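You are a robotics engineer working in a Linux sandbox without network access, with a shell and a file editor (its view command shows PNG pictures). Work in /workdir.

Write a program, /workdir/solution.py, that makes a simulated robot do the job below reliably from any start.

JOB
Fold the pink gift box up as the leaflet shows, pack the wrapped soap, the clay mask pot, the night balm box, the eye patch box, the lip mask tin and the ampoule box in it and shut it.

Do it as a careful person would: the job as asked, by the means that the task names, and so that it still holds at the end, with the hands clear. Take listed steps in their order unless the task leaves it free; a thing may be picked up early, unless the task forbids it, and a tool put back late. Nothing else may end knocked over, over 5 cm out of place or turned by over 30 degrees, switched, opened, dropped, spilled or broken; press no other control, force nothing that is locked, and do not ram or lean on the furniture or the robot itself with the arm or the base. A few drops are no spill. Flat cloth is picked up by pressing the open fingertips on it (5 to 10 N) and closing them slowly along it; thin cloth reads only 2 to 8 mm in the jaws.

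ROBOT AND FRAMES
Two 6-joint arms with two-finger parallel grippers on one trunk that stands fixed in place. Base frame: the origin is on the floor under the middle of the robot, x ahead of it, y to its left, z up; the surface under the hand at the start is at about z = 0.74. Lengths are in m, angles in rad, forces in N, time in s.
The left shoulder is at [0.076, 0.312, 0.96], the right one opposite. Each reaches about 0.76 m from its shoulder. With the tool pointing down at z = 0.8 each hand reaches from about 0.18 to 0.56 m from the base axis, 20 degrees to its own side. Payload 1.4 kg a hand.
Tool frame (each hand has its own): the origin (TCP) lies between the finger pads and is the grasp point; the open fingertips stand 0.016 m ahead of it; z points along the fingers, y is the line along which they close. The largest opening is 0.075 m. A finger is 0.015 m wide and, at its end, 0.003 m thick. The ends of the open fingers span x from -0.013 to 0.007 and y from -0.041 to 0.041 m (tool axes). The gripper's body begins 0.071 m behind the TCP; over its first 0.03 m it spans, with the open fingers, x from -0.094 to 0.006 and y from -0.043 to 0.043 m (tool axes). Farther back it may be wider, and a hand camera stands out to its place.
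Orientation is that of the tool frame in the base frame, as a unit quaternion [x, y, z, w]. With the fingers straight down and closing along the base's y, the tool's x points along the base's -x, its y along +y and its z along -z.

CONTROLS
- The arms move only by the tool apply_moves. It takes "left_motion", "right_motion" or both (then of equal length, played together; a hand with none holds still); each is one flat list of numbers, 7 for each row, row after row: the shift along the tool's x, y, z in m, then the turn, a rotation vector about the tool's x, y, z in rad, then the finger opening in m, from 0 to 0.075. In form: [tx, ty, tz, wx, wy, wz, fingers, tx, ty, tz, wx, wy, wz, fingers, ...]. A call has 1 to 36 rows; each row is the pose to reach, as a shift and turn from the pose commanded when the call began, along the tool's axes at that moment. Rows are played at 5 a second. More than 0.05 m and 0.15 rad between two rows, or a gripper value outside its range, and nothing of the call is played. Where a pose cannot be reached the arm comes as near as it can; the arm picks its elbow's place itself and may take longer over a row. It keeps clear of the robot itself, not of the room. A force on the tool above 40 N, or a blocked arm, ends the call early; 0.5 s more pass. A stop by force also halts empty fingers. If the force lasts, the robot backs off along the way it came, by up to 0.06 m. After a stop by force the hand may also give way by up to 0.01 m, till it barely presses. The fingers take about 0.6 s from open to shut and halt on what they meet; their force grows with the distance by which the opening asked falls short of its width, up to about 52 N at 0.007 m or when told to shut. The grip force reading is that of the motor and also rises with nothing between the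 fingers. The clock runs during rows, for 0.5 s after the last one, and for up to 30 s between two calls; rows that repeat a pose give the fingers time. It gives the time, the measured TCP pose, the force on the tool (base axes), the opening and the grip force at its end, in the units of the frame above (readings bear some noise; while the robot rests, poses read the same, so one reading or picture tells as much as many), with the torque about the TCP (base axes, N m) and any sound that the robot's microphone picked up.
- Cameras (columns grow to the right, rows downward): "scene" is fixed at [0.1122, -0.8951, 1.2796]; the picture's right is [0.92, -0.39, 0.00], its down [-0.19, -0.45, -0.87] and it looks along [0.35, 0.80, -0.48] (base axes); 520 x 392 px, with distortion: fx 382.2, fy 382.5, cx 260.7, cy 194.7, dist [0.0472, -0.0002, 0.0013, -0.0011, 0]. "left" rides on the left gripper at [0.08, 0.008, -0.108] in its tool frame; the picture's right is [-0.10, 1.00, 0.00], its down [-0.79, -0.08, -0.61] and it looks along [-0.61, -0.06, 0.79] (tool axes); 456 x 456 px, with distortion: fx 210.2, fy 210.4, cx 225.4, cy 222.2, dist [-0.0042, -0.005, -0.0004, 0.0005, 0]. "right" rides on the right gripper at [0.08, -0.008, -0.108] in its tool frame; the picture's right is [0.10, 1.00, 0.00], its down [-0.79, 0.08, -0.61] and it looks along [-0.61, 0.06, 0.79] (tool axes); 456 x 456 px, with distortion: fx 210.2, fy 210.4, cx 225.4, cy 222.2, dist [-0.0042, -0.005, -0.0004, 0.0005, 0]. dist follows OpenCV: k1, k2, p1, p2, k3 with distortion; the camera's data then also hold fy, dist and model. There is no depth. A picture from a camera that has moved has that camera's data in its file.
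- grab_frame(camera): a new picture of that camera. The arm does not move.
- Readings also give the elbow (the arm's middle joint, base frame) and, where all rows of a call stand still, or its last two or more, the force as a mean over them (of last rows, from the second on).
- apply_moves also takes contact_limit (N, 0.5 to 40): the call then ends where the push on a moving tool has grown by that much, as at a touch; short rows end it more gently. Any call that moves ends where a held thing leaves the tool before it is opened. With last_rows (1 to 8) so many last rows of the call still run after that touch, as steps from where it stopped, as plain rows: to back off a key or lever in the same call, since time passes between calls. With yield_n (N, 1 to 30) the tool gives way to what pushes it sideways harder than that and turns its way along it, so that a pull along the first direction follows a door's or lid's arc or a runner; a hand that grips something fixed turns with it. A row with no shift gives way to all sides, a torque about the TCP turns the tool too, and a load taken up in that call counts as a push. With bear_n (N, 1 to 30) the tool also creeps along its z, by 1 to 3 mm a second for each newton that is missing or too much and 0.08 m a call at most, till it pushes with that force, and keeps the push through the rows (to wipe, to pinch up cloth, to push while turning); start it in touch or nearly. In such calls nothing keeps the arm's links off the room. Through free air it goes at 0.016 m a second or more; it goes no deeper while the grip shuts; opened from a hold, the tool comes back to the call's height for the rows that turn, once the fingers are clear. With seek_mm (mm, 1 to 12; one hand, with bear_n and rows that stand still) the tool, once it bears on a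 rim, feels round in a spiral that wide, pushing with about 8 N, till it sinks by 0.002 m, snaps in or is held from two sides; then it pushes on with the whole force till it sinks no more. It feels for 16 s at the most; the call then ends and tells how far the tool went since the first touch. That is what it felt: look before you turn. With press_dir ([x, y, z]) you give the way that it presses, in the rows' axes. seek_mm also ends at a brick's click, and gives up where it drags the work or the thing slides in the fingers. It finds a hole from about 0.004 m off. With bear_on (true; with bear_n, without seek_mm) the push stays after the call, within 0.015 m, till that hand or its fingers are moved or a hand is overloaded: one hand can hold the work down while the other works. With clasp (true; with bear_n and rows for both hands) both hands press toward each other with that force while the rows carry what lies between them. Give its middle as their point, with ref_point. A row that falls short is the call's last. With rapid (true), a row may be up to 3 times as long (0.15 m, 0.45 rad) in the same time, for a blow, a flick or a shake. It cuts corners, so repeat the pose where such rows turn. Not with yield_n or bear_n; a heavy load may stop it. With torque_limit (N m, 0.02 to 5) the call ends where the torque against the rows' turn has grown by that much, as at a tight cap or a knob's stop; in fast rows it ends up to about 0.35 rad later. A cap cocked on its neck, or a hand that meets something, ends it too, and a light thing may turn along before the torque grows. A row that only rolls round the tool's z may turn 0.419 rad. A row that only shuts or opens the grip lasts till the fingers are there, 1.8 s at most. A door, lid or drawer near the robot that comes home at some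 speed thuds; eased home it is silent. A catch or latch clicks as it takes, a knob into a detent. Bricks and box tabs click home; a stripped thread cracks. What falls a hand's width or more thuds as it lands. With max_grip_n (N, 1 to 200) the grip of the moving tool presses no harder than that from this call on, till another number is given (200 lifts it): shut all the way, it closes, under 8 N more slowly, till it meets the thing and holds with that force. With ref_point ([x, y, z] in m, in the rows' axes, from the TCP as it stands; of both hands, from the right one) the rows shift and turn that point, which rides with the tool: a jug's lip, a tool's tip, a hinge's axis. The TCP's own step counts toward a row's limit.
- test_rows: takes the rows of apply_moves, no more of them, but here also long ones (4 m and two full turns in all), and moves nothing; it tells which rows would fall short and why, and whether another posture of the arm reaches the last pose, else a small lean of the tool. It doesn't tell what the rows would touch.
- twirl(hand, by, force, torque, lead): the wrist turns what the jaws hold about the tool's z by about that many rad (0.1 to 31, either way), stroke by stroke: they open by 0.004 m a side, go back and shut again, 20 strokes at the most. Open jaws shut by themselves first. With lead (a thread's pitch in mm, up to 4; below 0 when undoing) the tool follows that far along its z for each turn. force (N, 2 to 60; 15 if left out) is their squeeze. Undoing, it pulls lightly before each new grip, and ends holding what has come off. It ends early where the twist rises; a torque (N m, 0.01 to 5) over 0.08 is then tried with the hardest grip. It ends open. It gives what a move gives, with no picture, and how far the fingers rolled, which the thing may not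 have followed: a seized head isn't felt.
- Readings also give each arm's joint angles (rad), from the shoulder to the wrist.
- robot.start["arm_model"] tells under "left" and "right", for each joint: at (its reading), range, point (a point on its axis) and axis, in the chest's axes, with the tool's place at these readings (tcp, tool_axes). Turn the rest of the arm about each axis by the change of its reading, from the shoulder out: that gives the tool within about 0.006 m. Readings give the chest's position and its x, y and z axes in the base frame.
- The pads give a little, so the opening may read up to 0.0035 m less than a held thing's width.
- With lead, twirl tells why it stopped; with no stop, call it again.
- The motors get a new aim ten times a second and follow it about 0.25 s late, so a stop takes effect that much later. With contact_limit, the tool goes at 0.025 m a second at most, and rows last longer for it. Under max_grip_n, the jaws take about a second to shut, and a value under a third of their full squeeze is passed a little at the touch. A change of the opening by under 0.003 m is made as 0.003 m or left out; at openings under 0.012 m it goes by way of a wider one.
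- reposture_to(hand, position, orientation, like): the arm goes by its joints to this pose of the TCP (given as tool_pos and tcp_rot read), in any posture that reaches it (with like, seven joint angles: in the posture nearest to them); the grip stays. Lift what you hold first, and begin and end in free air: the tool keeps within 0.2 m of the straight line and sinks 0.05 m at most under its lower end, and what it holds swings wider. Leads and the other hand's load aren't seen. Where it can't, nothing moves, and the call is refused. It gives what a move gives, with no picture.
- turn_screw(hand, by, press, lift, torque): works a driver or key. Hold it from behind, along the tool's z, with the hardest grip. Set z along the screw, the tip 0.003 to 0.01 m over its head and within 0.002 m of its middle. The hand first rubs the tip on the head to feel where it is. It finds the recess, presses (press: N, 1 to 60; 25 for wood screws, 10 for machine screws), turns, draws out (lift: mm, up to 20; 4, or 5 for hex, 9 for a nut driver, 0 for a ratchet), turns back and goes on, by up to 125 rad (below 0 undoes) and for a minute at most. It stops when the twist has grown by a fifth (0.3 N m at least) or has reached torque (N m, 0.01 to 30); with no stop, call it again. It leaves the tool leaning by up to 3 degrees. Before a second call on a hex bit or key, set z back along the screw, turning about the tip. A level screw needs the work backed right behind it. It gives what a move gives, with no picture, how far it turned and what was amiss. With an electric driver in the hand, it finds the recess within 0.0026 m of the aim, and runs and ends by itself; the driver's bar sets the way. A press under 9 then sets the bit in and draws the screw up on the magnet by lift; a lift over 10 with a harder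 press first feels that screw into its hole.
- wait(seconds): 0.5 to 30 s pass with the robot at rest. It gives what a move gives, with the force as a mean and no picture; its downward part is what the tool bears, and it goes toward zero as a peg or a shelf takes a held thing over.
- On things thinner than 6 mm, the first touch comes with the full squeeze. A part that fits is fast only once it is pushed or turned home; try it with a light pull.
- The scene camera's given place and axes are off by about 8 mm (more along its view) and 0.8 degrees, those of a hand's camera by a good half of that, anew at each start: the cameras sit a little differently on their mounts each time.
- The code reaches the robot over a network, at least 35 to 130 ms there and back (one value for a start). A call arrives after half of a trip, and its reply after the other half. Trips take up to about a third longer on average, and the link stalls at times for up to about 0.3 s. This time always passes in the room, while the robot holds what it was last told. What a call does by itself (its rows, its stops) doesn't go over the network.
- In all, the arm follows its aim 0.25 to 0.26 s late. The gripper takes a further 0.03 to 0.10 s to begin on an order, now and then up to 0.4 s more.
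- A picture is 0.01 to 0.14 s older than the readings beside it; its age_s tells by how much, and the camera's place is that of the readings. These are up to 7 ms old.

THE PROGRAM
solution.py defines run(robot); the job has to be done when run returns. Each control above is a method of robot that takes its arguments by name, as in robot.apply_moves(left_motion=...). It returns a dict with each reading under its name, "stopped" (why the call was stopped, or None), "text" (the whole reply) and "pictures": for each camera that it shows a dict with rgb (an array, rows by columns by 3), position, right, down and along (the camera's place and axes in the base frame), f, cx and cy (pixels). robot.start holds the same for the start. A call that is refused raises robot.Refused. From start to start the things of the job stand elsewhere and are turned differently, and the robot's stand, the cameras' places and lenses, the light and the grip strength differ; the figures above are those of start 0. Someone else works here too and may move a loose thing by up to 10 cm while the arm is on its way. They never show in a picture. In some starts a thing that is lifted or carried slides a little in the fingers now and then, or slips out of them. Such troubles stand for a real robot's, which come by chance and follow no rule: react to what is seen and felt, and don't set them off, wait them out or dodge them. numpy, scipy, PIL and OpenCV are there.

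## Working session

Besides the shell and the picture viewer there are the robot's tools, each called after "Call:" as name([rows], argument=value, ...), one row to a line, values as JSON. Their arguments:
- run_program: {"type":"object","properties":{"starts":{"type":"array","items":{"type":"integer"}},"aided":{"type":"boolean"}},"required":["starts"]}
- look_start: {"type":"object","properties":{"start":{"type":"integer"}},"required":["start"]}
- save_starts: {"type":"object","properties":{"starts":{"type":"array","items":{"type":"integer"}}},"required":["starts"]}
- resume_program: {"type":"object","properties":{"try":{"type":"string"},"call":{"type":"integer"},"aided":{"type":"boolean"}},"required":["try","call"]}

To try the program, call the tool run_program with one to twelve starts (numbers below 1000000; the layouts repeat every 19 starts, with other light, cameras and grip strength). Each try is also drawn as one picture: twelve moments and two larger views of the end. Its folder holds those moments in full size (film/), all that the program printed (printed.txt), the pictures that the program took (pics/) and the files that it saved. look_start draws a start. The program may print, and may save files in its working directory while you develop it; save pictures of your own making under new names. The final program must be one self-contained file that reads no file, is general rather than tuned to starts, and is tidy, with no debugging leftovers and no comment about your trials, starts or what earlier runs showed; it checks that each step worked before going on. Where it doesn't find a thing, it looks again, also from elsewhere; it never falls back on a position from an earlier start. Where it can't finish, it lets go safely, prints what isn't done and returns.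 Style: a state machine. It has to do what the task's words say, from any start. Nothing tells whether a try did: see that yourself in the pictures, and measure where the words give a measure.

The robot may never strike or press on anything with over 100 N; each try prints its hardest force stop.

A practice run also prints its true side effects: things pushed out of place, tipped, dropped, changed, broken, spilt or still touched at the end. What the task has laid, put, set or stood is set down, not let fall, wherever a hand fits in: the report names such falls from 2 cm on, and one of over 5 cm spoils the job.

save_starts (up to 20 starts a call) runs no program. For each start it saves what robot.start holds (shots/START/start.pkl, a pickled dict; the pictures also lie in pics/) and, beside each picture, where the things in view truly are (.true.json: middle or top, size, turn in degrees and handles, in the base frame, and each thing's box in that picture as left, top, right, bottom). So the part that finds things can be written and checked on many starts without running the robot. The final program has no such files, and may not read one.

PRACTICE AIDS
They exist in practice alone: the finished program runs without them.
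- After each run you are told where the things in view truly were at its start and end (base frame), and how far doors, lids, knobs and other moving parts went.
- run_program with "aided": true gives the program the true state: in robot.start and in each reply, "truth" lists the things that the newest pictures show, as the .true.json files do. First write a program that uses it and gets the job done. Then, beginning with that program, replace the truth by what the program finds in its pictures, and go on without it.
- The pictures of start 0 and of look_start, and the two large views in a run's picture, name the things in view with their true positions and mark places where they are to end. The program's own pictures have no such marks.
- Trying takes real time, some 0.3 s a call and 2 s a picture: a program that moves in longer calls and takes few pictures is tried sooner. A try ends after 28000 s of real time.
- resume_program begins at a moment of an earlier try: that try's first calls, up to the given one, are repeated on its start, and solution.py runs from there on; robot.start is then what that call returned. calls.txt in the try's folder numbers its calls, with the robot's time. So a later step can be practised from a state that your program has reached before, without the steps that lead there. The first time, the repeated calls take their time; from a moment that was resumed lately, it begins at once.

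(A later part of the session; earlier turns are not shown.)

```bash
cd /workdir; cat dev/p9z_job.py; cat dev/x_dev.py
```

```text
# ---------------------------------------------------------------- the job

SIDES = ("near", "far")
EARS = [f"{side} {end} ear" for end in ("front", "back") for side in SIDES]


class Job:
    """The state machine. Each state judges by what was last seen whether its part is done. If it
    is, it names the next state; if not, it makes one stroke, whose outcome is looked at."""

    STATES = (("find the box", "survey", 4),        # its part, its method, its turns at most
              ("raise the sides", "sides", 30),
              ("fold the ears in", "ears", 24),
              ("fold the front wall over", "front_wall", 30),
              ("fold the lid's wings and flap", "lid_tabs", 40),
              ("raise the back wall", "back_wall", 5),
              ("pack the goods", "pack", 45),
              ("shut the lid", "shut", 6))

    def __init__(self, robot):
        self.rig = Rig(robot)
        self.packer = Packer(self.rig)
        self.waiting, self.turns = list(self.STATES), 0

    def run(self):
        while self.waiting and self.turns <= self.waiting[0][2]:
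            self.take_turn()
        self.rig.let_go()
        left = ", ".join(part for part, _, _ in self.waiting)
        print(f"Not done: {left}." if left else "The box is packed and shut.")

    def take_turn(self):
        part, state, _ = self.waiting[0]
        try:
            self.rig.review()
            if getattr(self, state)():
                self.waiting, self.turns = self.waiting[1:], 0
                return
        except Trouble as trouble:
            print(f"{part}: {trouble}")
            self.rig.let_go()
            if self.rig.room and not self.rig.unseen:
                self.rig.unseen = self.rig.right, Stroke()
        self.turns += 1

    def angle(self, name):
        return raised(self.rig.box, name)

    def lifted(self, name, least, stroke):
        """Whether a panel's edge is high enough for a stroke, which needs more once it has failed."""
        return self.angle(name) > least + 3 * min(self.rig.tries[stroke.__name__, name], 3)

    @staticmethod
    def need(made):
        if not made:
            raise Trouble("there is no room for the next stroke")

    def survey(self):
        rig = self.rig
        for hand in HANDS:                  # the fingers show how each camera sits
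            rig.view(hand)
        view = rig.view("scene")
        if not rig.estimate.find(view):
            raise Trouble("the box isn't in sight")
        rig.estimate.update([view])
        rig.look(rig.right)
        view.correct(rig.estimate.mean[ERRORS["scene"]])
        rig.room = Room(view, rig.box)
        rig.look(rig.left, (0.0, 0.12))
        return True

    def sides(self):
        for name in SIDES:
            if self.angle(name) < 78:
                return self.need(scoop_side(self.rig, name) if self.lifted(name, 11, Scoop)
                                 else claw_up(self.rig, name))
        return True

    def ears(self):
        for name in EARS:
            if self.angle(name) < 68:
                return self.need(fork_ear(self.rig, name))
            if "back" in name and self.angle(name) < 87:
                return self.need(squeeze_ear(self.rig, name))
        return True

    def front_wall(self):
        wall, bend = self.angle("front"), self.angle("inner")
        if wall > 80 and bend > 165:
            return True
        return self.need(tuck_front(self.rig) if wall > 20 and bend > 50
                         else lift_front(self.rig) if bend > 70
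                         else scoop_inner(self.rig) if self.lifted("inner", 11, Scoop)
                         else claw_up(self.rig, "inner"))

    def lid_tabs(self):
        for name, least, lasts in (("near wing", 87, (136, 126, 116)),
                                   ("far wing", 87, (136, 126, 116)), ("flap", 43, (108, 98))):
            angle = self.angle(name)
            if angle < least:
                return self.need(clamp_down(self.rig, name) if angle > 55
                                 else self.lifted(name, 17, Pinch) and swing_up(self.rig, name, *lasts)
                                 or claw_up(self.rig, name))
        return True

    def back_wall(self):
        return self.angle("back") + self.angle("lid") > 12 or self.need(hoist_back(self.rig))

    def pack(self):
        return self.packer.step()

    def shut(self):
        return self.angle("back") + self.angle("lid") > 172 or self.need(shut_lid(self.rig))


def run(robot):
    Job(robot).run()


# ---- development harness
import pickle, os, copy, time, io, inspect, traceback
np.set_printoptions(linewidth=220,suppress=True,precision=3)
INRUN='runs' in os.getcwd()
LOG=open('log.txt','w') if INRUN else None
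NAMES={'right side':'near','left side':'far','front wall':'front','wall top':'top','inner wall':'inner','back wall':'back','lid':'lid','lid flap':'flap','right lid wing':'near wing','left lid wing':'far wing','right front ear':'near front ear','left front ear':'far front ear','right back ear':'near back ear','left back ear':'far back ear'}
ITEMS=['wrapped soap','clay mask pot','night balm box','eye patch box','lip mask tin','ampoule box']
CHEAT=False; RESUME=None; UNTIL=None; MAXT=3000; MAXFAIL=4
class D:
    n=0; log={}; T={}; fresh=[]; tag=''; prints=0; fails=0
class Enough(Exception): pass
def say(*a): print(f'#{D.n}',*a,file=LOG,flush=True)
def print(*a,**k):
    import builtins
    if 'file' not in k and INRUN: say('PRINT',*a); D.prints+=1
    else: builtins.print(*a,**k)
_call=Rig.call
def _note(rig,r):
    if r.get('truth'): D.fresh=[t['name'].replace('pink gift box ','') for t in r['truth']]
    for t in r.get('truth') or []: D.T[t['name'].replace('pink gift box ','')]=t
    D.log[D.n]=dict(last={k:v for k,v in rig.reading.items() if k not in('pictures','truth','arm_model')},T=dict(D.T),fresh=list(D.fresh),pics=dict(r.get('pictures') or {}),tag=D.tag,aim={h:a.aim for h,a in rig.arms.items()},mem={'tag':D.tag})
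def _logged(rig,name,**kw):
    if rig.reading['time']>MAXT: raise Enough('time')
    r=_call(rig,name,**kw); D.n+=1; _note(rig,r)
    if name not in('grab_frame','test_rows'):
        f=inspect.currentframe().f_back; who=[]
        while f and len(who)<2:
            if f.f_code.co_name not in('move','call','main','run','<module>','<genexpr>','_perform') and not (f.f_code.co_name=='play' and isinstance(f.f_locals.get('self'),Arm)): who.append(f.f_code.co_name)
            f=f.f_back
        for h in HANDS:
            if h+'_motion' in kw: st(rig.arms[h],'  '+'<'.join(who))
    if name=='apply_moves' and 'out of reach' in r['text']: say('SHORT',[x for x in r['text'].split('\n') if 'out of reach' in x][0][55:])
    if r.get('stopped'): say('STOP',r['stopped'][:110])
    if r.get('heard'): say('SOUND',r['heard'])
    return r
Rig.call=_logged
def truebox():
    b=D.T['pink gift box']; return Box(b['centre'][0],b['centre'][1],np.radians((b['yaw']+360)%360-180),{v:np.radians(D.T[k]['now']) for k,v in NAMES.items() if k in D.T})
def short(n): return ''.join(w[0] if i or ' ' in n else w for i,w in enumerate(n.split()))
def truth():
    if 'pink gift box' not in D.T: return ''
    b=D.T['pink gift box']
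    return f"[{b['centre'][0]*1000:.0f} {b['centre'][1]*1000:.0f} {(b['centre'][2]-0.741)*1000:.0f} y{(b['yaw']+360)%360-180:.0f} t{b['tilt']}] "+' '.join(f"{short(v)}={D.T[k]['now']:.0f}" for k,v in NAMES.items() if k in D.fresh and abs(D.T[k]['now'])>0.7)
def st(arm,tag=''):
    T=arm.tool(); say(tag,arm.hand[0],'tip',((carry(T,TIP)-[0,0,TABLE])*1000).round().astype(int),'err',((carry(T,TIP)-carry(arm.goal,TIP))*1000).round().astype(int),f"w {arm.get('gripper_width')*1000:.1f} g {arm.get('grip_force'):.0f} F",np.round(arm.get('force')).astype(int),truth())
class _P(pickle.Pickler):
    def persistent_id(s,o): return o.__name__ if isinstance(o,type) and globals().get(o.__name__) is o and o.__module__==__name__ else None
class _U(pickle.Unpickler):
    def persistent_load(s,i): return globals()[i]
def Pick(o):
    f=io.BytesIO(); _P(f).dump(o); return f.getvalue()
def Unpick(b): return _U(io.BytesIO(b)).load()
def snap(job):
    rig=job.rig; robot=rig.robot; keep=rig.reading; rig.robot=None
    rig.reading={k:v for k,v in keep.items() if k not in('pictures','truth')}
    D.log[D.n]['state']=Pick(job); rig.robot=robot; rig.reading=keep
_turn=Job.take_turn
def _take_turn(job):
    if UNTIL and job.waiting[0][1]==UNTIL: raise Enough('until')
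    snap(job); D.tag=job.waiting[0][1]; say('TURN',D.tag,job.turns,f"t={job.rig.reading['time']:.0f}"); before=D.prints; _turn(job)
    D.fails=D.fails+1 if D.prints>before else 0
    if D.fails>=MAXFAIL: raise Enough('troubles')
Job.take_turn=_take_turn
_perform0=perform
def _perform(rig,plan,kinds,*a,**k):
    def told(box,*kind):
        s=plan(box,*kind)
        if box.x!=0: say('STROKE',type(s).__name__,[n for n in PANELS if s.outcomes and n in s.outcomes[0][0]],kind)
        return s
    t=time.time(); ok=_perform0(rig,told,kinds,*a,**k)
    if not ok: say('NOROOM',f'{time.time()-t:.0f}s')
    return ok
perform=_perform
_slide=Rig.slide
def _logged_slide(rig,goal):
    say('SLIDE','by %.0f %.0f %.0f'%tuple((goal-rig.estimate.mean[:3])*[1000,1000,57.3]),'haul' if rig.handles() else 'drag'); _slide(rig,goal)
Rig.slide=_logged_slide
def main(job): job.run()
def run(robot):
    if robot.start.get('time',9)>1:
        L=pickle.load(open('/workdir/states/%s.pkl'%os.getcwd().split('_')[-1],'rb')); D.n=max(L); e=L[D.n]; D.T=dict(e['T']); D.fresh=e['fresh']
        D.log=L; job=Unpick(e['state']); job.rig.robot=robot; job.rig.left.laden=job.rig.right.laden=False; job.waiting=list(Job.STATES[-len(job.waiting):])
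    else:
        job=Job(robot); _note(job.rig,robot.start); D.log[0]['start']={k:v for k,v in robot.start.items() if k!='pictures'}
    try: main(job)
    except (Trouble,Enough) as e: say('END',repr(e))
    except Exception: say('CRASH',traceback.format_exc())
    finally: say('FIN',f"t={job.rig.reading['time']:.0f}",truth()); pickle.dump(D.log,open('log.pkl','wb'))
_update=Estimate.update
def _logged_update(E,views,groups=()):
    before=Pick((E,[(v.camera,v.given,v.pivot,v.gain,np.packbits(v.free>0)) for v in views],list(groups))); t=time.time()
    mean0,cov0=E.mean.copy(),E.cov.copy()
    ok=_update(E,views,groups); D.log[D.n].setdefault('updates',[]).append(before); o=''
    if 'pink gift box' in D.T:
        b=truebox(); c=carry(E.box.frame(),[0,0.002,0]); o=f"err {np.array([(c[0]-b.x)*1000,(c[1]-b.y)*1000,np.degrees(E.mean[2]-b.yaw)]).round(1)} "
        o+=' '.join(f"{short(v)} {E.angle(v):.0f}/{D.T[k]['now']:.0f}{'' if k in D.fresh else '?'}" if k in D.T else f"{short(v)} {E.angle(v):.0f}/-" for k,v in NAMES.items() if abs(E.angle(v))>2.5 or abs(D.T.get(k,{}).get('now',0))>2.5)
    else: o=' '.join(f"{short(v)} {E.angle(v):.0f}" for v in NAMES.values() if abs(E.angle(v))>2.5)
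    bad=False
    if 'pink gift box' in D.T and D.n>0:
        wrong=[v for k,v in NAMES.items() if k in D.fresh and v not in('top','inner') and abs(E.angle(v)-D.T[k]['now'])>10]
        bad=not ok or wrong or np.hypot(c[0]-b.x,c[1]-b.y)>0.013 or ('inner wall' in D.fresh and abs(E.angle('top')+E.angle('inner')-np.degrees(b.folds['top']+b.folds['inner']))>14)
    say('GLANCE' if inspect.currentframe().f_back.f_code.co_name=='glance' else 'LOOK','BAD' if bad else 'good',ok,f'{E.agreement:.2f} at {E.mean[0]:.3f} {E.mean[1]:.3f} {np.degrees(E.mean[2]):.0f}',o,f'{time.time()-t:.1f}s')
    if bad and CHEAT:
        E.mean,E.cov=mean0,cov0
        c=carry(b.frame(),[0,-0.002,0]); E.place(Box(c[0],c[1],b.yaw),0.003)
        for k,v in NAMES.items():
            if k in D.fresh: E.assume(v,np.radians(D.T[k]['now']),0.03)
        return True
    return ok
Estimate.update=_logged_update
def tv(*names):
    inv={v:k for k,v in NAMES.items()}
    return ' '.join(f"{short(n)}={D.T[inv[n]]['now']:.1f}{'' if inv[n] in D.fresh else '?'}" for n in names if inv[n] in D.T)
def local(arm):
    return (carry(inverse(truebox().frame()),carry(arm.tool(),TIP))*1000+[0,2,0]).round().astype(int)
def item_err(it):
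    t=D.T.get(it.name)
    if t is None: return ''
    T=it.place; dy=(math.degrees(math.atan2(T[1,0],T[0,0]))-t['yaw']+it.period/2)%it.period-it.period/2
    return f"{it.name[:3]} {(T[0,3]-t['centre'][0])*1000:.0f},{(T[1,3]-t['centre'][1])*1000:.0f}"+('' if it.is_round else f",{dy:.0f}")+('' if it.name in D.fresh else '?')
def item_true(it):
    t=D.T.get(it.name)
    if t is None or 'pink gift box' not in D.T: return ''
    c=carry(inverse(truebox().frame()),t['centre'])*1000+[0,2,0]
    return f"{it.name[:3]} true uvz {c.round().astype(int)} yaw {(t['yaw']-D.T['pink gift box']['yaw'])%180:.0f} tilt {t['tilt']}"
_notice=Item.notice
def _logged_notice(it,view,sought):
    ok=_notice(it,view,sought)
    if ok: D.seen.append(item_err(it) or it.name[:3])
    return ok
Item.notice=_logged_notice
_behold=Packer.behold
def _logged_behold(P,arm,item,sought=None):
    D.seen=[]; before=[(i.place,i.lost) for i in P.items]; ok=_behold(P,arm,item,sought)
    D.log[D.n]['behold']=(arm.hand,before,D.lastview.pose,np.packbits(D.lastview.free>0))
    say('SEE',inspect.currentframe().f_back.f_code.co_name,item.name[:3],ok,'|',' | '.join(D.seen),'||',item_true(item)); return ok
Packer.behold=_logged_behold
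_view=Rig.view
def _logged_view(rig,camera):
    D.lastview=_view(rig,camera); return D.lastview
Rig.view=_logged_view
_fetch=Packer.fetch
def _logged_fetch(P,item,grip,put):
    say('FETCH',item.name,grip.arm.hand,grip.kind[1:],f'w{grip.width*1000:.0f}','seat %.0f %.0f %.0f'%tuple((put.seat[:3,3]-[0,0,FLOOR])*1000) if put.seat is not None else 'spot %.2f %.2f'%tuple(put.spot[:2,3]),f'{put.cost:.1f}')
    return _fetch(P,item,grip,put)
Packer.fetch=_logged_fetch
```

```bash
cd /workdir; cat dev/p6_rig.py
```

```text
# ---------------------------------------------------------------- looking and making room

SPOTS = (("lid", -0.2), ("floor", -0.04), ("floor", 0.04), ("front", 0.1), ("inner", 0.165))
TIPS = ((0, 0), (18, 0), (34, 0), (-20, 0), (0, 18), (0, -18), (0, 34), (0, -34), (25, 25), (25, -25))
GAZE = np.array([0.024, 0.0, 0.156])    # middle of what a hand's camera sees best, tool frame


def heading(degrees):
    return np.array([math.cos(math.radians(degrees)), math.sin(math.radians(degrees)), 0.0])


def upright(degrees, tip_forward=0.0, tip_aside=0.0):
    """Fingers down with the camera side towards a heading, or tipped away from the camera,
    or to its side."""
    return axes(-UP, heading(degrees)) @ rot_exp(np.radians([tip_aside, -tip_forward, 0.0]))


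def places(x, y, yaw):
    """Motions on the table, as an array of poses."""
    x, y, yaw = np.broadcast_arrays(x, y, yaw)
    T = np.tile(np.eye(4), x.shape + (1, 1))
    T[..., 0, 0], T[..., 0, 1], T[..., 0, 3] = np.cos(yaw), -np.sin(yaw), x
    T[..., 1, 0], T[..., 1, 1], T[..., 1, 3] = np.sin(yaw), np.cos(yaw), y
    return T


class Way:
    """A way of doing a step: the arm, its farthest poses for the box at the origin, what speaks
    against it, and whatever else the step needs."""
    elbow = 0.0                         # how far the elbow has to be bent at the first pose
    point = None                        # where it presses the box on the table
    own = beside = slice(None)          # the poses of its own and of the other arm that meet

    def __init__(self, arm, poses, cost=0.0, **details):
        self.arm, self.poses, self.cost = arm, np.array(poses), cost
        self.__dict__.update(details)

    def reached(self, T, spare):
        """For each of some places of the box, whether the arm reaches all of the poses."""
        good = self.arm.kin.solve(T @ self.poses[0])[:, 2] > self.elbow + 8 * spare
        if self.point is not None:
            good &= self.arm.rig.room.bears(T, [self.point], 0.02 + self.width / 2)
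        for target in self.poses:
            good[good] = self.arm.reaches(T[good] @ target, spare)
        return good

    def price(self, T):
        return self.cost + 0.3 * self.arm.effort(T @ self.poses[0])


class Rig:
    """The robot with its newest reading, and what it knows of the box and the table."""

    def __init__(self, robot):
        self.robot, self.reading, self.heard = robot, dict(robot.start), ""
        self.estimate, self.room = Estimate(), None
        self.unseen = None                  # the arm and the stroke whose outcome isn't seen yet
        self.tries, self.dice = collections.Counter(), np.random.default_rng(0)
        self.arms = {hand: Arm(self, hand) for hand in HANDS}
        self.left, self.right = self.arms.values()

    def call(self, name, **arguments):
        reply = getattr(self.robot, name)(**arguments)
        self.reading, self.heard = self.reading | reply, self.heard + (reply.get("heard") or "")
        return reply

    def picture(self, camera):
        return self.call("grab_frame", camera=camera)["pictures"][camera]

    @property
    def box(self):
        return self.estimate.box

    @property
    def place(self):
        """Motion from the box at the origin to where it stands."""
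        return places(*self.estimate.mean[:3])

    @property
    def model(self):
        """The box as it is folded now, at the origin."""
        return self.box.moved(0, 0, 0)

    def view(self, camera):
        picture = self.picture(camera)
        view = View(picture) if camera == "scene" else self.arms[camera].view(picture)
        view.correct(view.gain @ self.estimate.mean[ERRORS[camera]])
        for hand in set(HANDS) - {camera}:
            self.arms[hand].hide(view)
        return view

    def face(self, arm, point, avoid=None):
        """Bring a hand's camera over a point, or as near to that as it gets."""
        inward = unit((arm.kin.base - point) * [1, 1, 0])
        ways = [(degrees, tip, back) for degrees in range(0, 360, 15) for tip in (0, 15, 30)
                for back in (0, 0.05, 0.1, 0.15, -0.05)]
        poses = np.array([tool_at(point + back * inward, upright(degrees, tip), GAZE)
                          for degrees, tip, back in ways])
        cost = arm.effort(poses) + [0.02 * tip + 20 * abs(back) for _, tip, back in ways]
        if avoid is not None:
            cost += 5 * np.maximum(poses[:, :3, 0] @ avoid[:3, 0], 0)
        self.reach(arm, poses[np.argmin(cost + 100 * ~arm.reaches(poses))])

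    def look(self, arm, at=(0.0, 0.0), groups=()):
        """Look at the box from over a point of it, and from elsewhere if that doesn't do."""
        self.estimate.loosen(0.01, *CREASES)
        if abs(arm.other.goal[1, 3] - self.box.y) < 0.3:
            self.park(arm.other)
        for attempt in range(4):
            self.face(arm, carry(self.box.frame(), [*at, 0.0]), arm.goal if attempt else None)
            views = [self.view(arm.hand), self.view("scene")]
            if attempt > 1:
                self.estimate.find(views[1])
            if self.estimate.update_widely(views, groups):
                return
            self.estimate.disturb(0.02)
        raise Trouble("the box isn't seen as expected")

    def glance(self, arm, groups=()):
        """From where a hand is about to work, make sure of where the box stands."""
        before = self.place
        self.estimate.disturb(0.004)
        seen = self.estimate.update([self.view(arm.hand), self.view("scene")], groups)
        shift, angle = apart(before, self.place)
        if not seen or shift > 0.02 or angle > 0.15:
            raise Trouble("the box isn't where it was")

    def review(self):
        """See what the last stroke has done."""
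        if self.unseen:
            arm, stroke = self.unseen
            self.estimate.disturb(0.008)
            self.estimate.loosen(0.07, *[name for name in CREASES if any(
                self.estimate.angle(crease) > 5 for crease in lineage(name)[:-1])])
            self.look(arm, stroke.watched, stroke.outcomes)
            self.unseen = None

    def holds(self, spots=SPOTS, later=(), width=0.0):
        """The ways to press on the box with the fingertips, where it lies on the table, clear
        of its panels as they are now and as they will be folded later."""
        model, found = self.model, []
        rims, frames = np.vstack([model.folded(f).rims() for f in ({}, *later)]), model.frames()
        tips = [tip for tip in TIPS if not (width and tip[1])]
        for (name, v), u in itertools.product(spots, (0.0, -0.05, 0.05)):
            if carry(frames[name], [u, v, 0.0])[2] > TABLE + 0.006:
                continue
            point = np.array([u, v, TABLE + CARD])
            for degrees, tip in itertools.product(range(0, 360, 20), tips):
                T = tool_at(point, upright(degrees, *tip))
                if not touches([shifted(T, k * UP) for k in (0, 0.02, 0.04)], width, rims, 0.009):
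                    asked = shifted(T, -0.04 * T[:3, 2] * [1, 1, 0])    # as the wrist gives way
                    found += [Way(arm, [T, shifted(T, 0.08 * UP), asked], point=point, width=width,
                                  cost=0.06 * math.hypot(*tip) + 10 * abs(u), own=slice(0, 3, 2))
                              for arm in self.arms.values()]
        return found

    def team(self, ways, helps, T, spare, limit):
        """For a place of the box, the best of some ways of doing a step and the best of each group
        of ways for the other hand to help, if less than a limit speaks against the whole."""
        best, helpers = None, {}
        for way in sorted(ways, key=lambda way: way.cost):
            price, team, other = way.price(T), [way], way.arm.other
            for n, group in enumerate(helps):
                if price >= limit:
                    break
                if (other, n) not in helpers:
                    poses = T @ np.array([each.poses for each in group])
                    good = (np.array([each.arm is other for each in group])
                            & (self.room.at(self.room.inside, poses[:, 0, :3, 3]) > 0.025 + spare))
                    good[good] = other.reaches(poses[good], spare).all(1)
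                    helpers[other, n] = ([*itertools.compress(group, good)],
                                         other.kin.balls(poses[good, group[0].own]))
                group, balls = helpers[other, n]
                if not group:
                    price = np.inf
                    break
                gaps = arms_apart(way.arm.kin.balls(T @ way.poses[group[0].beside]), balls)
                costs = np.where(gaps > 0.006 + spare / 2, 250 * np.maximum(0.03 - gaps, 0)
                                 + [each.cost for each in group], np.inf)
                price, team = price + costs.min(), team + [group[int(np.argmin(costs))]]
            if price < limit:
                limit, best = price, team
        return limit, best

    def choose(self, ways, helps, footing, goals, fares, spare, limit=np.inf):
        """Of some places of the box, in the order of what it costs to get there, the best one for
        a step: what speaks against it, the place, and the ways to work there."""
        T, best = places(*goals.T), (limit, None, None)
        able = (np.array([way.reached(T, spare) for way in ways]) & self.room.bears(T, footing, spare)
                & (self.room.leeway(self.model, T) > 0.008 + spare))
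        found = 0
        for k in np.flatnonzero(able.any(0))[:400]:
            if fares[k] + 2 > best[0] or found > 60:
                break
            price, team = self.team([*itertools.compress(ways, able[:, k])], helps, T[k], spare,
                                    best[0] - fares[k])
            best = (price + fares[k], goals[k], team) if team else best
            found += best[0] < np.inf
        return best

    def station(self, ways, helps=(), footing=(), unrest=0.0):
        """See to it that the box stands where one of some ways of doing a step is in reach,
        together with one way of each group of helps, and with the points of footing over the
        table; unrest speaks against its present place. It gives the best ways, or None."""
        for _ in range(5 if ways and all(helps) else 0):
            now = self.estimate.mean[:3].copy()
            price, _, team = min((self.choose(ways, helps, footing, now[None], [unrest + fare], spare)
                                  for spare, fare in ((0.008, 0), (0.0, 3))), key=lambda best: best[0])
            for spare, step in ((0.016, 0.03), (0.008, 0.02), (0.003, 0.013)):
                shifts = np.array(np.meshgrid(*[step * scale * np.arange(-count, count + 1) for
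                                                scale, count in ((1, 9), (1.5, 8), (8, 5))]))
                shifts = shifts.reshape(3, -1).T
                fares = 3 + 15 * np.linalg.norm(shifts * [1, 1, 0.2], axis=1)
                order = np.argsort(fares)[1:]
                order = order[fares[order] + 2 < price]
                order = order[self.room.passable(self.model, now, shifts[order])]
                goal = self.choose(ways, helps, footing, now + shifts[order], fares[order], spare,
                                   price)[1]
                if goal is not None:
                    break
            if goal is None:
                return team
            self.slide(goal)
            unrest = 0.0
        return None

    def fly(self, arm, T, width=OPEN, height=0.1):
        """Bring a hand to a pose in free air, as high as it takes to pass over the box."""
        rims = self.box.rims()
        for height in np.arange(height, 0.24, 0.04):
            since, over = arm.lifted(arm.goal, height), arm.lifted(T, height)
            if not touches(arm.route(over, since)[1:-1] or [over], OPEN, rims, 0.015):
                break
        arm.rise(height)
        arm.travel(over, width)
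        if over is not T:
            arm.move(T)

    def park(self, arm):
        """Bring a hand to where it waits, and the other one too if that is in its way."""
        if arm.free_to(arm.berth):
            self.fly(arm, arm.berth)
        else:
            self.withdraw()

    def withdraw(self):
        """Bring both hands to where they wait, from wherever they are."""
        for arm in [self.left, self.right] * 8:
            if apart(arm.goal, arm.berth)[0] > 0.001:
                with contextlib.suppress(Halt):
                    if carry(arm.goal, TIP)[2] > TABLE + 0.08 and arm.free_to(arm.berth):
                        self.fly(arm, arm.berth)
                        continue
                with contextlib.suppress(Halt):
                    arm.back_out()

    def clear_for(self, arm, poses):
        """Take the other hand out of the way of one that is to go to some poses."""
        over = [arm.lifted(T, 0.1) for T in (arm.goal, poses[0])]
        if arm.gap(over + arm.route(poses[0]) + list(poses)) < 0.025:
            self.park(arm.other)

    def reach(self, arm, T, width=OPEN):
        """Bring a hand to a pose over the box."""
        self.clear_for(arm, [T])
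        self.fly(arm, T, width, 0.07)

    def join(self, arm, T, width):
        """Bring a hand to a pose over the box, round the other one, which holds the box."""
        arm.rise(0.1)
        enough = min(0.015, arm.gap([T]) - 0.002, arm.gap([arm.goal]) - 0.002)
        away = unit((arm.kin.base - arm.other.kin.base) + (T - arm.other.goal)[:3, 3] * [3, 3, 0])
        shifts = [far * turn(UP, angle) @ away + up * UP for far in (0.06, 0.12, 0.18)
                  for up in (0.02, 0.08) for angle in (0.0, 0.8, -0.8)]
        detours = [[]] + [[shifted(T, way)] for way in shifts] + [
            [shifted(arm.goal, way), shifted(T, way)] for way in shifts] + [[arm.berth]]
        for stops in detours:
            legs = zip([*stops, T], [arm.goal, *stops])
            if all(arm.reaches(end) and arm.gap(arm.route(end, since)) > enough
                   for end, since in legs):
                break
        for stop in (*stops, T):
            arm.travel(stop, width)

    def pin(self, hold, force=12.0):
        """Press the box on the table, or take it by a side."""
        arm, (T, over) = hold.arm, self.place @ hold.poses[:2]
        if hold.point is None:
            self.reach(arm, over, 0.04)
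            arm.move(T, step=0.02, hold=1)
            arm.settle(0.003)
            arm.move(width=0, hold=2, max_grip_n=20)
        else:
            self.reach(arm, over, hold.width)
            arm.bear(T, carry(self.place, hold.point), force)
            if T[2, 2] < -0.99:
                arm.feel(TIP, TABLE + CARD)

    def unpin(self, hold):
        if hold.point is None:
            hold.arm.move(width=0.04, hold=1, max_grip_n=200)
        else:
            hold.arm.lift_off()
        over = shifted(hold.arm.goal, 0.065 * UP)
        if hold.arm.gap([over]) > 0.008:
            hold.arm.move(over)
        else:
            self.withdraw()

    def let_go(self):
        """After a mishap, open both hands a little and bring them back to where they wait."""
        for arm in self.arms.values():
            arm.resume()
            arm.laden = False
            with contextlib.suppress(Halt):
                arm.move(width=min(arm.get("gripper_width") + 0.02, OPEN), hold=2, max_grip_n=200)
        self.withdraw()

    def handles(self, later=()):
        """The ways to take the box by a side that stands, clear of its other panels as they are
        now and as they will be folded later."""
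        model, found = self.model, []
        for name in ("near", "far"):
            angle = math.degrees(model.folds[name])
            own = [panel for panel in PANELS if name in lineage(panel)]
            rims = np.vstack([model.folded(folds).rims(*own) for folds in ({}, *later)])
            for side, pitch, along in itertools.product(
                    (1, -1) if angle > 70 else (), (0, 18, -18, 35, -35), (0.0, 0.025, -0.025)):
                crease = Crease(model, name, along)
                T = tool_at(crease.at(crease.length - 0.02, angle), crease.grip(angle, side, pitch))
                poses = [T, shifted(T, 0.07 * UP)]
                if (not touches(poses, 0.04, rims, 0.009)
                        and along * (T[:3, 0] @ crease.axis) > -0.001):
                    found += [Way(arm, poses, 0.03 * abs(pitch) + 10 * abs(along))
                              for arm in self.arms.values()]
        return found

    def slide(self, goal):
        """Move the box on the table, as far towards a goal as one hand gets."""
        now = self.estimate.mean[:3].copy()
        stops = np.linspace(now, goal, int(np.linalg.norm((goal - now) * [1, 1, 0.2]) / 0.012) + 2)
        path, handles = places(*stops.T), self.handles()
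        ways = handles or self.holds([("floor", 0.0), ("lid", -0.17)], width=OPEN)
        counts = [np.cumprod(way.reached(path, 0.0)).sum() for way in ways]
        count, way = max(zip(counts, ways), key=lambda item: (item[0], -item[1].price(path[0])))
        if count < 2:
            raise Trouble("the box is out of reach")
        self.clear_for(way.arm, path[[0, count // 2, count - 1]] @ way.poses[1])
        (self.haul if handles else self.drag)(way, path[:count])
        self.estimate.mean[:3] = stops[count - 1]
        self.estimate.disturb(0.015)
        self.look(way.arm)

    def haul(self, handle, path):
        """Move the box by a side."""
        self.pin(handle)
        handle.arm.move(*path @ shifted(handle.poses[0], 0.002 * UP), hold=1)
        handle.arm.settle(0.003)
        self.unpin(handle)

    def drag(self, hold, path):
        """Move the box with the open fingertips pressed on it."""
        arm, point, T = hold.arm, hold.point, hold.poses[0]
        self.pin(hold, 13.0)
        way = carry(path[-1], point) - carry(path[0], point)
        friction = -4 * way / (np.linalg.norm(way) + 0.01)
        for part in np.array_split(path, len(path) // 8 + 1):
            arm.move(*[arm.pressing(P @ T, carry(P, point), 13 * UP + friction) for P in part])
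            arm.keep(part[-1] @ T, 13)
        for _ in range(3):
            if apart(path[-1] @ T, arm.tool())[0] > 0.006:
                arm.move(hold=1)
                arm.keep(path[-1] @ T, 13)
        arm.lift_off()
```

```bash
cd /workdir; cat dev/p7_fold.py; cat /tmp/dry.py
```

```text
# ---------------------------------------------------------------- strokes

PAD = 0.003                             # thickness of a fingertip
SQUEEZE = 10.0                          # N with which it holds the edge
PRESS = 19.0                            # N with which the claw stands on the card
PULL = 5.0                              # N with which it draws the edge towards the crease


def raised(box, name):
    """The angle at which a panel's edge stands over its crease."""
    return math.degrees(box.folds[name] + (box.folds["top"] if name == "inner" else 0))


def edge_crease(box, name, between_ears):
    """A panel's crease, at the place where a hand takes its edge."""
    return Crease(box, name, between_ears if name == "inner"
                  else -0.015 * PANELS[name].axis[1] * ("wing" in name))


def kinds_of(leans, pitches):
    """Ways to hold a hand at a crease and what speaks against them: its side, lean and pitch."""
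    return {(side, lean, pitch): 0.2 * abs(lean - leans[0]) + 0.1 * abs(pitch)
            for side in (1, -1) for lean in leans for pitch in pitches}


class Stroke:
    """A hand's work on the box. hover gives the pose and the opening from which it begins, poses
    its farthest poses, and play does it. Afterwards the box is looked at from over the watched
    point, where each group of outcomes lists the ways that some creases may stand."""
    footing = [(0.0, 0.0, 0.0)]         # points that have to be over the table
    elbow = 0.0
    watched, outcomes = (0.0, 0.0), ()

    def expect(self, name, low, high):
        """The stroke leaves a crease between two angles."""
        panel = PANELS[name]
        self.watched = panel.hinge[:2] * [0.33, 0.85]
        self.outcomes = [choices(3.0, **{name: (low, high)})]


def perform(rig, plan, kinds, pins=None, aids=None, arms=None):
    """Make the best of some kinds of a stroke that plan gives for a box and a kind. Meanwhile the
    other hand holds the box down by one of the pins, and helps by one of the aids, if any are
    given. It tells whether there was room for that."""
    strokes = {kind: plan(rig.model, *kind) for kind in kinds}
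    ways = [Way(arm, stroke.poses(), kinds[kind], kind=kind, elbow=stroke.elbow)
            for kind, stroke in strokes.items() for arm in arms or rig.arms.values()]
    groups, stroke = [group for group in (pins, aids) if group is not None], strokes[ways[0].kind]
    deed = (type(stroke).__name__, *stroke.outcomes[0][0])
    unrest = max(rig.tries[deed] - 1, 0)
    for way in itertools.chain(ways, *groups):          # what keeps failing is tried in other ways
        way.cost += min(2 * unrest, 8) * rig.dice.random()
    team = rig.station(ways, groups, stroke.footing, 1.5 * unrest)
    rig.tries[deed] += 2                                # a stroke that breaks off counts double
    if not team:
        return False
    way, *helps = team
    arm, stroke = way.arm, plan(rig.box, *way.kind)
    rig.unseen = arm, stroke
    if pins:
        rig.pin(helps[0], 15.0)
        rig.join(arm, *stroke.hover())
    else:
        rig.clear_for(arm, rig.place @ way.poses)
        rig.reach(arm, *stroke.hover())
    rig.glance(arm)
    plan(rig.box, *way.kind).play(arm, *helps[1 if pins else 0:])
    if pins:
        rig.unpin(helps[0])
    rig.tries[deed] -= 1
    return True


class Claw(Stroke):
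    """The hand as a claw for a panel that lies flat: one fingertip stands on the card inside the
    crease, and the other takes the panel's edge by friction and brings it up as the hand rolls."""

    def __init__(self, box, name, side, pitch, roll, elbow):
        self.crease = edge_crease(box, name, side * (0.025 + 0.001 * pitch))
        self.side, self.pitch, self.roll, self.elbow = side, pitch, roll, elbow
        self.inset, self.flat = OPEN - self.crease.length - 0.009, raised(box, name) < 5
        self.footing = [self.crease.at(-0.03, 0), self.crease.at(self.crease.length + 0.015, 0)]
        self.rims = box.rims(*[panel for panel in PANELS if {name, panel} <= {*lineage(panel)}
                               or panel in lineage(name)])
        self.expect(name, 0, raised(box, name) + 40)

    def sole(self, width, share):
        """A point between the inner fingertip (share 0) and the outer one (1), tool frame."""
        return np.array([0.0015 - 0.0055 * np.sign(self.pitch),
                         self.side * (width / 2 + PAD) * (1 - 2 * share), 0.016])

    def pose(self, roll, width=OPEN, share=0.0, place=None):
        if place is None:
            place = self.crease.at(-self.inset - PAD, 0)
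        return tool_at(place, self.crease.grip(90 + roll, self.side, self.pitch),
                       self.sole(width, share))

    def hover(self):
        return shifted(self.pose(0), 0.07 * UP), OPEN

    def poses(self):
        return [self.pose(0), self.hover()[0], self.pose(self.roll, 0.06)]

    def fits(self, roll):
        """Whether the hand keeps clear of the other panels."""
        return not touches([self.pose(0), self.pose(roll, 0.06)], 0.07, self.rims, 0.005)

    def press(self, arm, rolls, share, opening=None, force=PRESS, pull=0.0, **options):
        """Roll about the point that the hand stands on, wherever that has got to."""
        now = arm.get("gripper_width")
        place = carry(arm.tool(), self.sole(now, share))
        arm.move(*[arm.pressing(self.pose(roll, opening or now, share, place), place,
                                force * UP + pull * min(roll / 25, 1) * (self.crease.out + 0.5 * UP))
                   for roll in rolls], turn_step=0.149, **options)
        arm.keep(None, force)

    def bite(self, arm):
        """Close till the fingers stall on the edge."""
        for over in (-0.002, -0.006, -0.01):
            arm.move(width=self.inset + self.crease.length + over, hold=2, max_grip_n=25)
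            if arm.get("grip_force") > 9:
                break

    def play(self, arm):
        last = max(r for r in range(self.roll, 49)
                   if r == self.roll or self.fits(r) and arm.reaches(self.pose(r, 0.06)))
        inward = unit((arm.kin.base - self.crease.point) * [1, 1, 0])
        roll = (-1.0 if self.flat else 1.7) + inward @ self.crease.out      # the arm gives way
        arm.touch(self.pose(roll))
        arm.trim = np.zeros(3)
        self.press(arm, [roll], 0.4 * self.flat)
        arm.feel(self.sole(OPEN, 0), TABLE + CARD)
        self.bite(arm)
        self.press(arm, [roll + 6], 0, width=self.crease.length - 0.002, max_grip_n=SQUEEZE)
        self.press(arm, np.linspace(roll + 6, last, 7)[1:], 0, pull=PULL)
        down = arm.tool()[:3, 2]
        roll = math.degrees(math.atan2(down @ self.crease.out, -down[2]))
        arm.width = arm.get("gripper_width")
        self.press(arm, [roll], 0, OPEN, 8, width=OPEN, max_grip_n=200)
        arm.trim, place = np.zeros(3), carry(arm.tool(), self.sole(OPEN, 0))
        arm.move(self.pose(roll, place=place + 0.012 * UP), self.pose(0, place=place + 0.08 * UP),
                 step=0.02)


def claw_up(rig, name):
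    """Bring a flat panel's edge off the table, with as long a roll as there is room for."""
    return perform(rig, lambda box, *kind: Claw(box, name, *kind),
                   {(side, pitch, roll, elbow): cost + (pitch < 0) + 6 * (side < 0)
                    for roll, elbow, cost in ((40, 1.15, 0), (31, 1.05, 3), (26, 0.85, 9))
                    for pitch in (8, -8) for side in (1, -1)
                    if Claw(rig.model, name, side, pitch, roll, elbow).fits(roll) or roll < 30},
                   arms=[rig.right])


class Pinch(Stroke):
    """The hand holds a panel by its faces, over its edge, and swings it about the crease."""
    LIFT = 0.005                        # the crease is held a little off the table

    def __init__(self, box, name, side, pitch, last):
        self.crease, self.angle = edge_crease(box, name, 0.0), raised(box, name)
        self.side, self.pitch, self.last = side, pitch, last
        self.first = float(np.clip(52 + self.angle, 55, max(self.angle, 80)))
        edge = self.crease.at(self.crease.length, self.angle)
        room = (edge[2] - TABLE - 0.003) / self.crease.way(self.first)[2]
        self.depth = min(room - 0.006 * abs(math.sin(math.radians(pitch))), 0.02)
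        self.footing = [self.crease.at(-0.02, 0)]
        self.expect(name, 0, 100)

    def pose(self, angle, lift=0.0, aside=0.0):
        """With the panel's edge between the fingers, at an angle of the panel."""
        R = self.crease.grip(max(angle, self.first), self.side, self.pitch)
        edge = self.crease.at(self.crease.length, angle) + lift * UP
        return tool_at(edge - self.depth * self.crease.way(max(angle, self.first))
                       + aside * R[:, 1] * self.side, R)

    def approach(self):
        """Over the edge and round it, with the outer finger just clear of it."""
        T = self.pose(self.angle, aside=0.008)
        ends = carry(T, [[x, y, TIP[2]] for x in (-0.004, 0.007) for y in (-0.025, 0.025)])
        T = shifted(T, UP * max(TABLE + 0.003 - ends[:, 2].min(), 0.0))
        return [shifted(T, 0.075 * UP), shifted(T, 0.015 * UP - 0.012 * T[:3, 2]), T]

    def hover(self):
        return self.approach()[0], 0.044

    def poses(self):
        return self.approach() + [self.pose(a, self.LIFT)
                                  for a in np.linspace(self.first, self.last, 5)]

    def play(self, arm):
        _, near, T = self.approach()
        arm.move(near, hold=1)
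        arm.settle()
        arm.move(T, step=0.01)
        arm.move((self.pose(self.angle), 0.012), step=0.004)
        arm.move(width=0, hold=2, max_grip_n=12)
        angles = np.linspace(self.angle, self.last, int(abs(self.last - self.angle) / 8) + 2)
        arm.move(*[self.pose(a, self.LIFT * min(k / 3, 1)) for k, a in enumerate(angles)][1:],
                 hold=2, max_grip_n=35)
        rest = max(0.53 * self.last + 3, self.first)
        arm.move(*[self.pose(a, 0.5 * self.LIFT) for a in np.linspace(self.last, rest, 8)[1:]])
        arm.move(width=0.04, hold=1, max_grip_n=200)
        arm.move(shifted(arm.goal, 0.04 * self.crease.way(rest)))


def swing_up(rig, name, *lasts):
    """Pinch a panel whose edge is off the table and fold it to the first of some angles that
    there is room for."""
    return perform(rig, lambda box, *kind: Pinch(box, name, *kind),
                   {(side, pitch, last): 0.2 * abs(pitch) + 5 * k for k, last in enumerate(lasts)
                    for side in (1, -1) for pitch in (0, 15, -15, 28, -28)}, arms=[rig.right])


class Clamp(Stroke):
    """One fingertip stands on the card behind a panel that is up, and the other one lays the
    panel down flat towards it."""
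    RADIUS = 0.03                       # of the place where the outer fingertip pushes

    def __init__(self, box, name, side, pitch):
        self.crease, self.side, self.pitch = edge_crease(box, name, 0.0), side, pitch
        self.inset = self.crease.length + 0.007
        self.place = self.crease.at(-self.inset - PAD, 0)
        self.footing = [self.place]
        self.expect(name, 20, 110)

    def pose(self, roll, width, place):
        sole = [0.0015 - 0.0055 * np.sign(self.pitch), self.side * (width / 2 + PAD), TIP[2]]
        return tool_at(place, self.crease.grip(90 + roll, self.side, self.pitch), sole), width

    def at(self, angle, place):
        """With the outer fingertip on the panel at an angle of it."""
        out, up, _ = self.RADIUS * heading(angle) + [self.inset, 0, 0]
        return self.pose(math.degrees(math.atan2(up, out)), math.hypot(out, up), place)

    def poses(self):
        T = self.pose(7, OPEN, self.place)[0]
        return [shifted(T, 0.014 * self.crease.out + z * UP) for z in (0.08, 0.011)] + [T] + [
            self.at(angle, self.place)[0] for angle in (90, 125, 180)]

    def hover(self):
        return self.poses()[0], OPEN

    def play(self, arm):
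        over, beside, T = self.poses()[:3]
        arm.move(beside, step=0.025)
        arm.bear(T, self.place, 10.0)
        place = self.place + (arm.tool()[2, 3] - T[2, 3]) * UP
        rows = [self.pose(20, OPEN, place)] + [self.at(a, place) for a in range(60, 186, 8)]
        path = [(arm.pressing(T, place, 10 * UP), width) for T, width in rows]
        arm.move(*path, hold=4, max_grip_n=200)
        arm.move(*path[::-1])
        arm.lift_off()
        arm.move(over)


def clamp_down(rig, name):
    return perform(rig, lambda box, *kind: Clamp(box, name, *kind),
                   {(side, pitch): 0.1 * abs(pitch) for side in (1, -1)
                    for pitch in (0, 12, -12, 24, -24)}, arms=[rig.right])


class Scoop(Stroke):
    """The pad of one open finger takes a panel's edge, which is off the table, and carries it round
    the crease; past the upright, the fingertip presses the panel down."""

    def __init__(self, box, name, side, lean, pitch):
        self.crease = edge_crease(box, name, side * (0.012 + 0.0005 * pitch))
        self.side, self.axes = side, self.crease.grip(90 - lean, side, pitch)
        self.first, self.last = raised(box, name), 168 if name == "inner" else 172
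        self.depth = min(self.crease.at(self.crease.length, self.first)[2] - TABLE - 0.004, 0.012)
        self.expect(name, 0, 110)
        self.outcomes += [choices(5.0, **{ear: (-25, 10)}) for ear, panel in PANELS.items()
                          if panel.parent == name and abs(box.folds[ear]) < 0.5]

    def pose(self, angle, push=0.0):
        crease = self.crease
        depth = np.interp(angle, [self.first, max(70, self.first + 1)], [self.depth, 0.012])
        return tool_at(crease.at(crease.length, angle) - depth * crease.way(max(angle, 90))
                       - push * crease.out, self.axes, [0.0015, -self.side * OPEN / 2, TIP[2]])

    def approach(self):
        return [shifted(self.pose(self.first, -0.012), z * UP) for z in (0.075, 0.006, 0.0)]

    def hover(self):
        return self.approach()[0], OPEN

    def path(self, last):
        angles = np.linspace(self.first, last, int((last - self.first) / 7) + 2)
        pushes = np.interp(angles, [30, 60, 120, 160], [0.014, 0.008, 0.006, 0.0])
        return list(map(self.pose, angles, pushes))

    def retreat(self, last):
        """Let the panel come back to where it stays."""
        return [*map(self.pose, np.linspace(last, 88, 9)[1:]), self.pose(88, -0.006),
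                shifted(self.pose(88, -0.006), 0.05 * UP)]

    def poses(self):
        return self.approach()[::2] + self.path(self.last)[::-5] + self.retreat(self.last)[-1:]

    def play(self, arm):
        _, near, down = self.approach()
        arm.move(near, step=0.025, hold=1)
        arm.settle()
        arm.move(down, self.path(150)[0], step=0.01, hold=1)
        arm.move(*self.path(150))
        for angle in np.linspace(150, self.last, 6)[1:]:
            arm.move(self.pose(angle))
            if arm.get("force")[2] > 20:
                break
        arm.move(hold=6)
        arm.move(*self.retreat(angle))


def scoop_side(rig, name):
    return perform(rig, lambda box, *kind: Scoop(box, name, *kind), kinds_of((15, 7), (0, 15, -15)),
                   rig.holds(later=[{name: math.radians(a)} for a in (90, 125, 172)]))
exec(open('/workdir/dev/lib.py').read())
PREP=pickle.load(open('/tmp/prep.pkl','rb'))
def dry(k):
    r=R_(); r.start=start(k); job=Job(r); rig=job.rig; E=rig.estimate; out=[]; t0=time.time()
    pic,T,b=PREP[k]; v=View(pic); v.pose=T; E.place(Box(*b),0.001); rig.room=Room(v,rig.box)
    def slide(goal): out.append('>%.0f,%.0f,%.0f'%(goal[0]*100,goal[1]*100,np.degrees(goal[2]))); E.mean[:3]=goal
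    rig.slide=slide
    def setf(**f):
        for n,a in f.items(): E.mean[SLOT[n]]=np.radians(a)
    def perform(rig,plan,kinds,pins=None,aids=None,arms=None):
        t=time.time(); strokes={kind:plan(rig.model,*kind) for kind in kinds}
        ways=[Way(arm,s.poses(),kinds[kind],kind=kind,elbow=s.elbow) for kind,s in strokes.items() for arm in arms or rig.arms.values()]
        team=rig.station(ways,[g for g in (pins,aids) if g is not None],strokes[ways[0].kind].footing)
        s=strokes[ways[0].kind]; n=type(s).__name__; t=time.time()-t; slow='(%.0fs)'%t if t>8 else ''
        if not team: out.append('NO-'+n+slow); return False
        c=sum(w.cost for w in team); g=''
        if len(team)>1: g='/%.0f'%(1000*min(arms_apart(team[0].arm.kin.balls(rig.place@team[0].poses[h.beside]),h.arm.kin.balls(rig.place@h.poses[h.own])) for h in team[1:]))
        out.append(n[:2]+(team[0].arm.hand[0] if arms is None else '')+'%.0f'%c+g+slow); name=list(s.outcomes[0][0])[0]
        f={'Claw':{name:20},'Scoop':{name:90},'Fork':{name:79},'Squeeze':{name:94},'Lift':dict(front=31,inner=66,top=6),'Tuck':dict(front=90,top=86,inner=94),'Pinch':{name:48 if name=='flap' else 70},'Clamp':{name:93},'Hoist':dict(back=22),'Shut':dict(back=88,lid=92)}[n]
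        setf(**f); return True
    globals()['perform']=perform
    for _,state,most in Job.STATES[1:]:
        if state=='pack': continue
        try:
            while not getattr(job,state)(): pass
        except Trouble as e: out.append('TROUBLE'); break
        out.append('|')
    print(k,'%.0f,%.0f,%.0f'%(b[0]*100,b[1]*100,np.degrees(b[2])),' '.join(out),'%.0fs'%(time.time()-t0),flush=True)
for k in eval(sys.argv[1]): dry(k)
```

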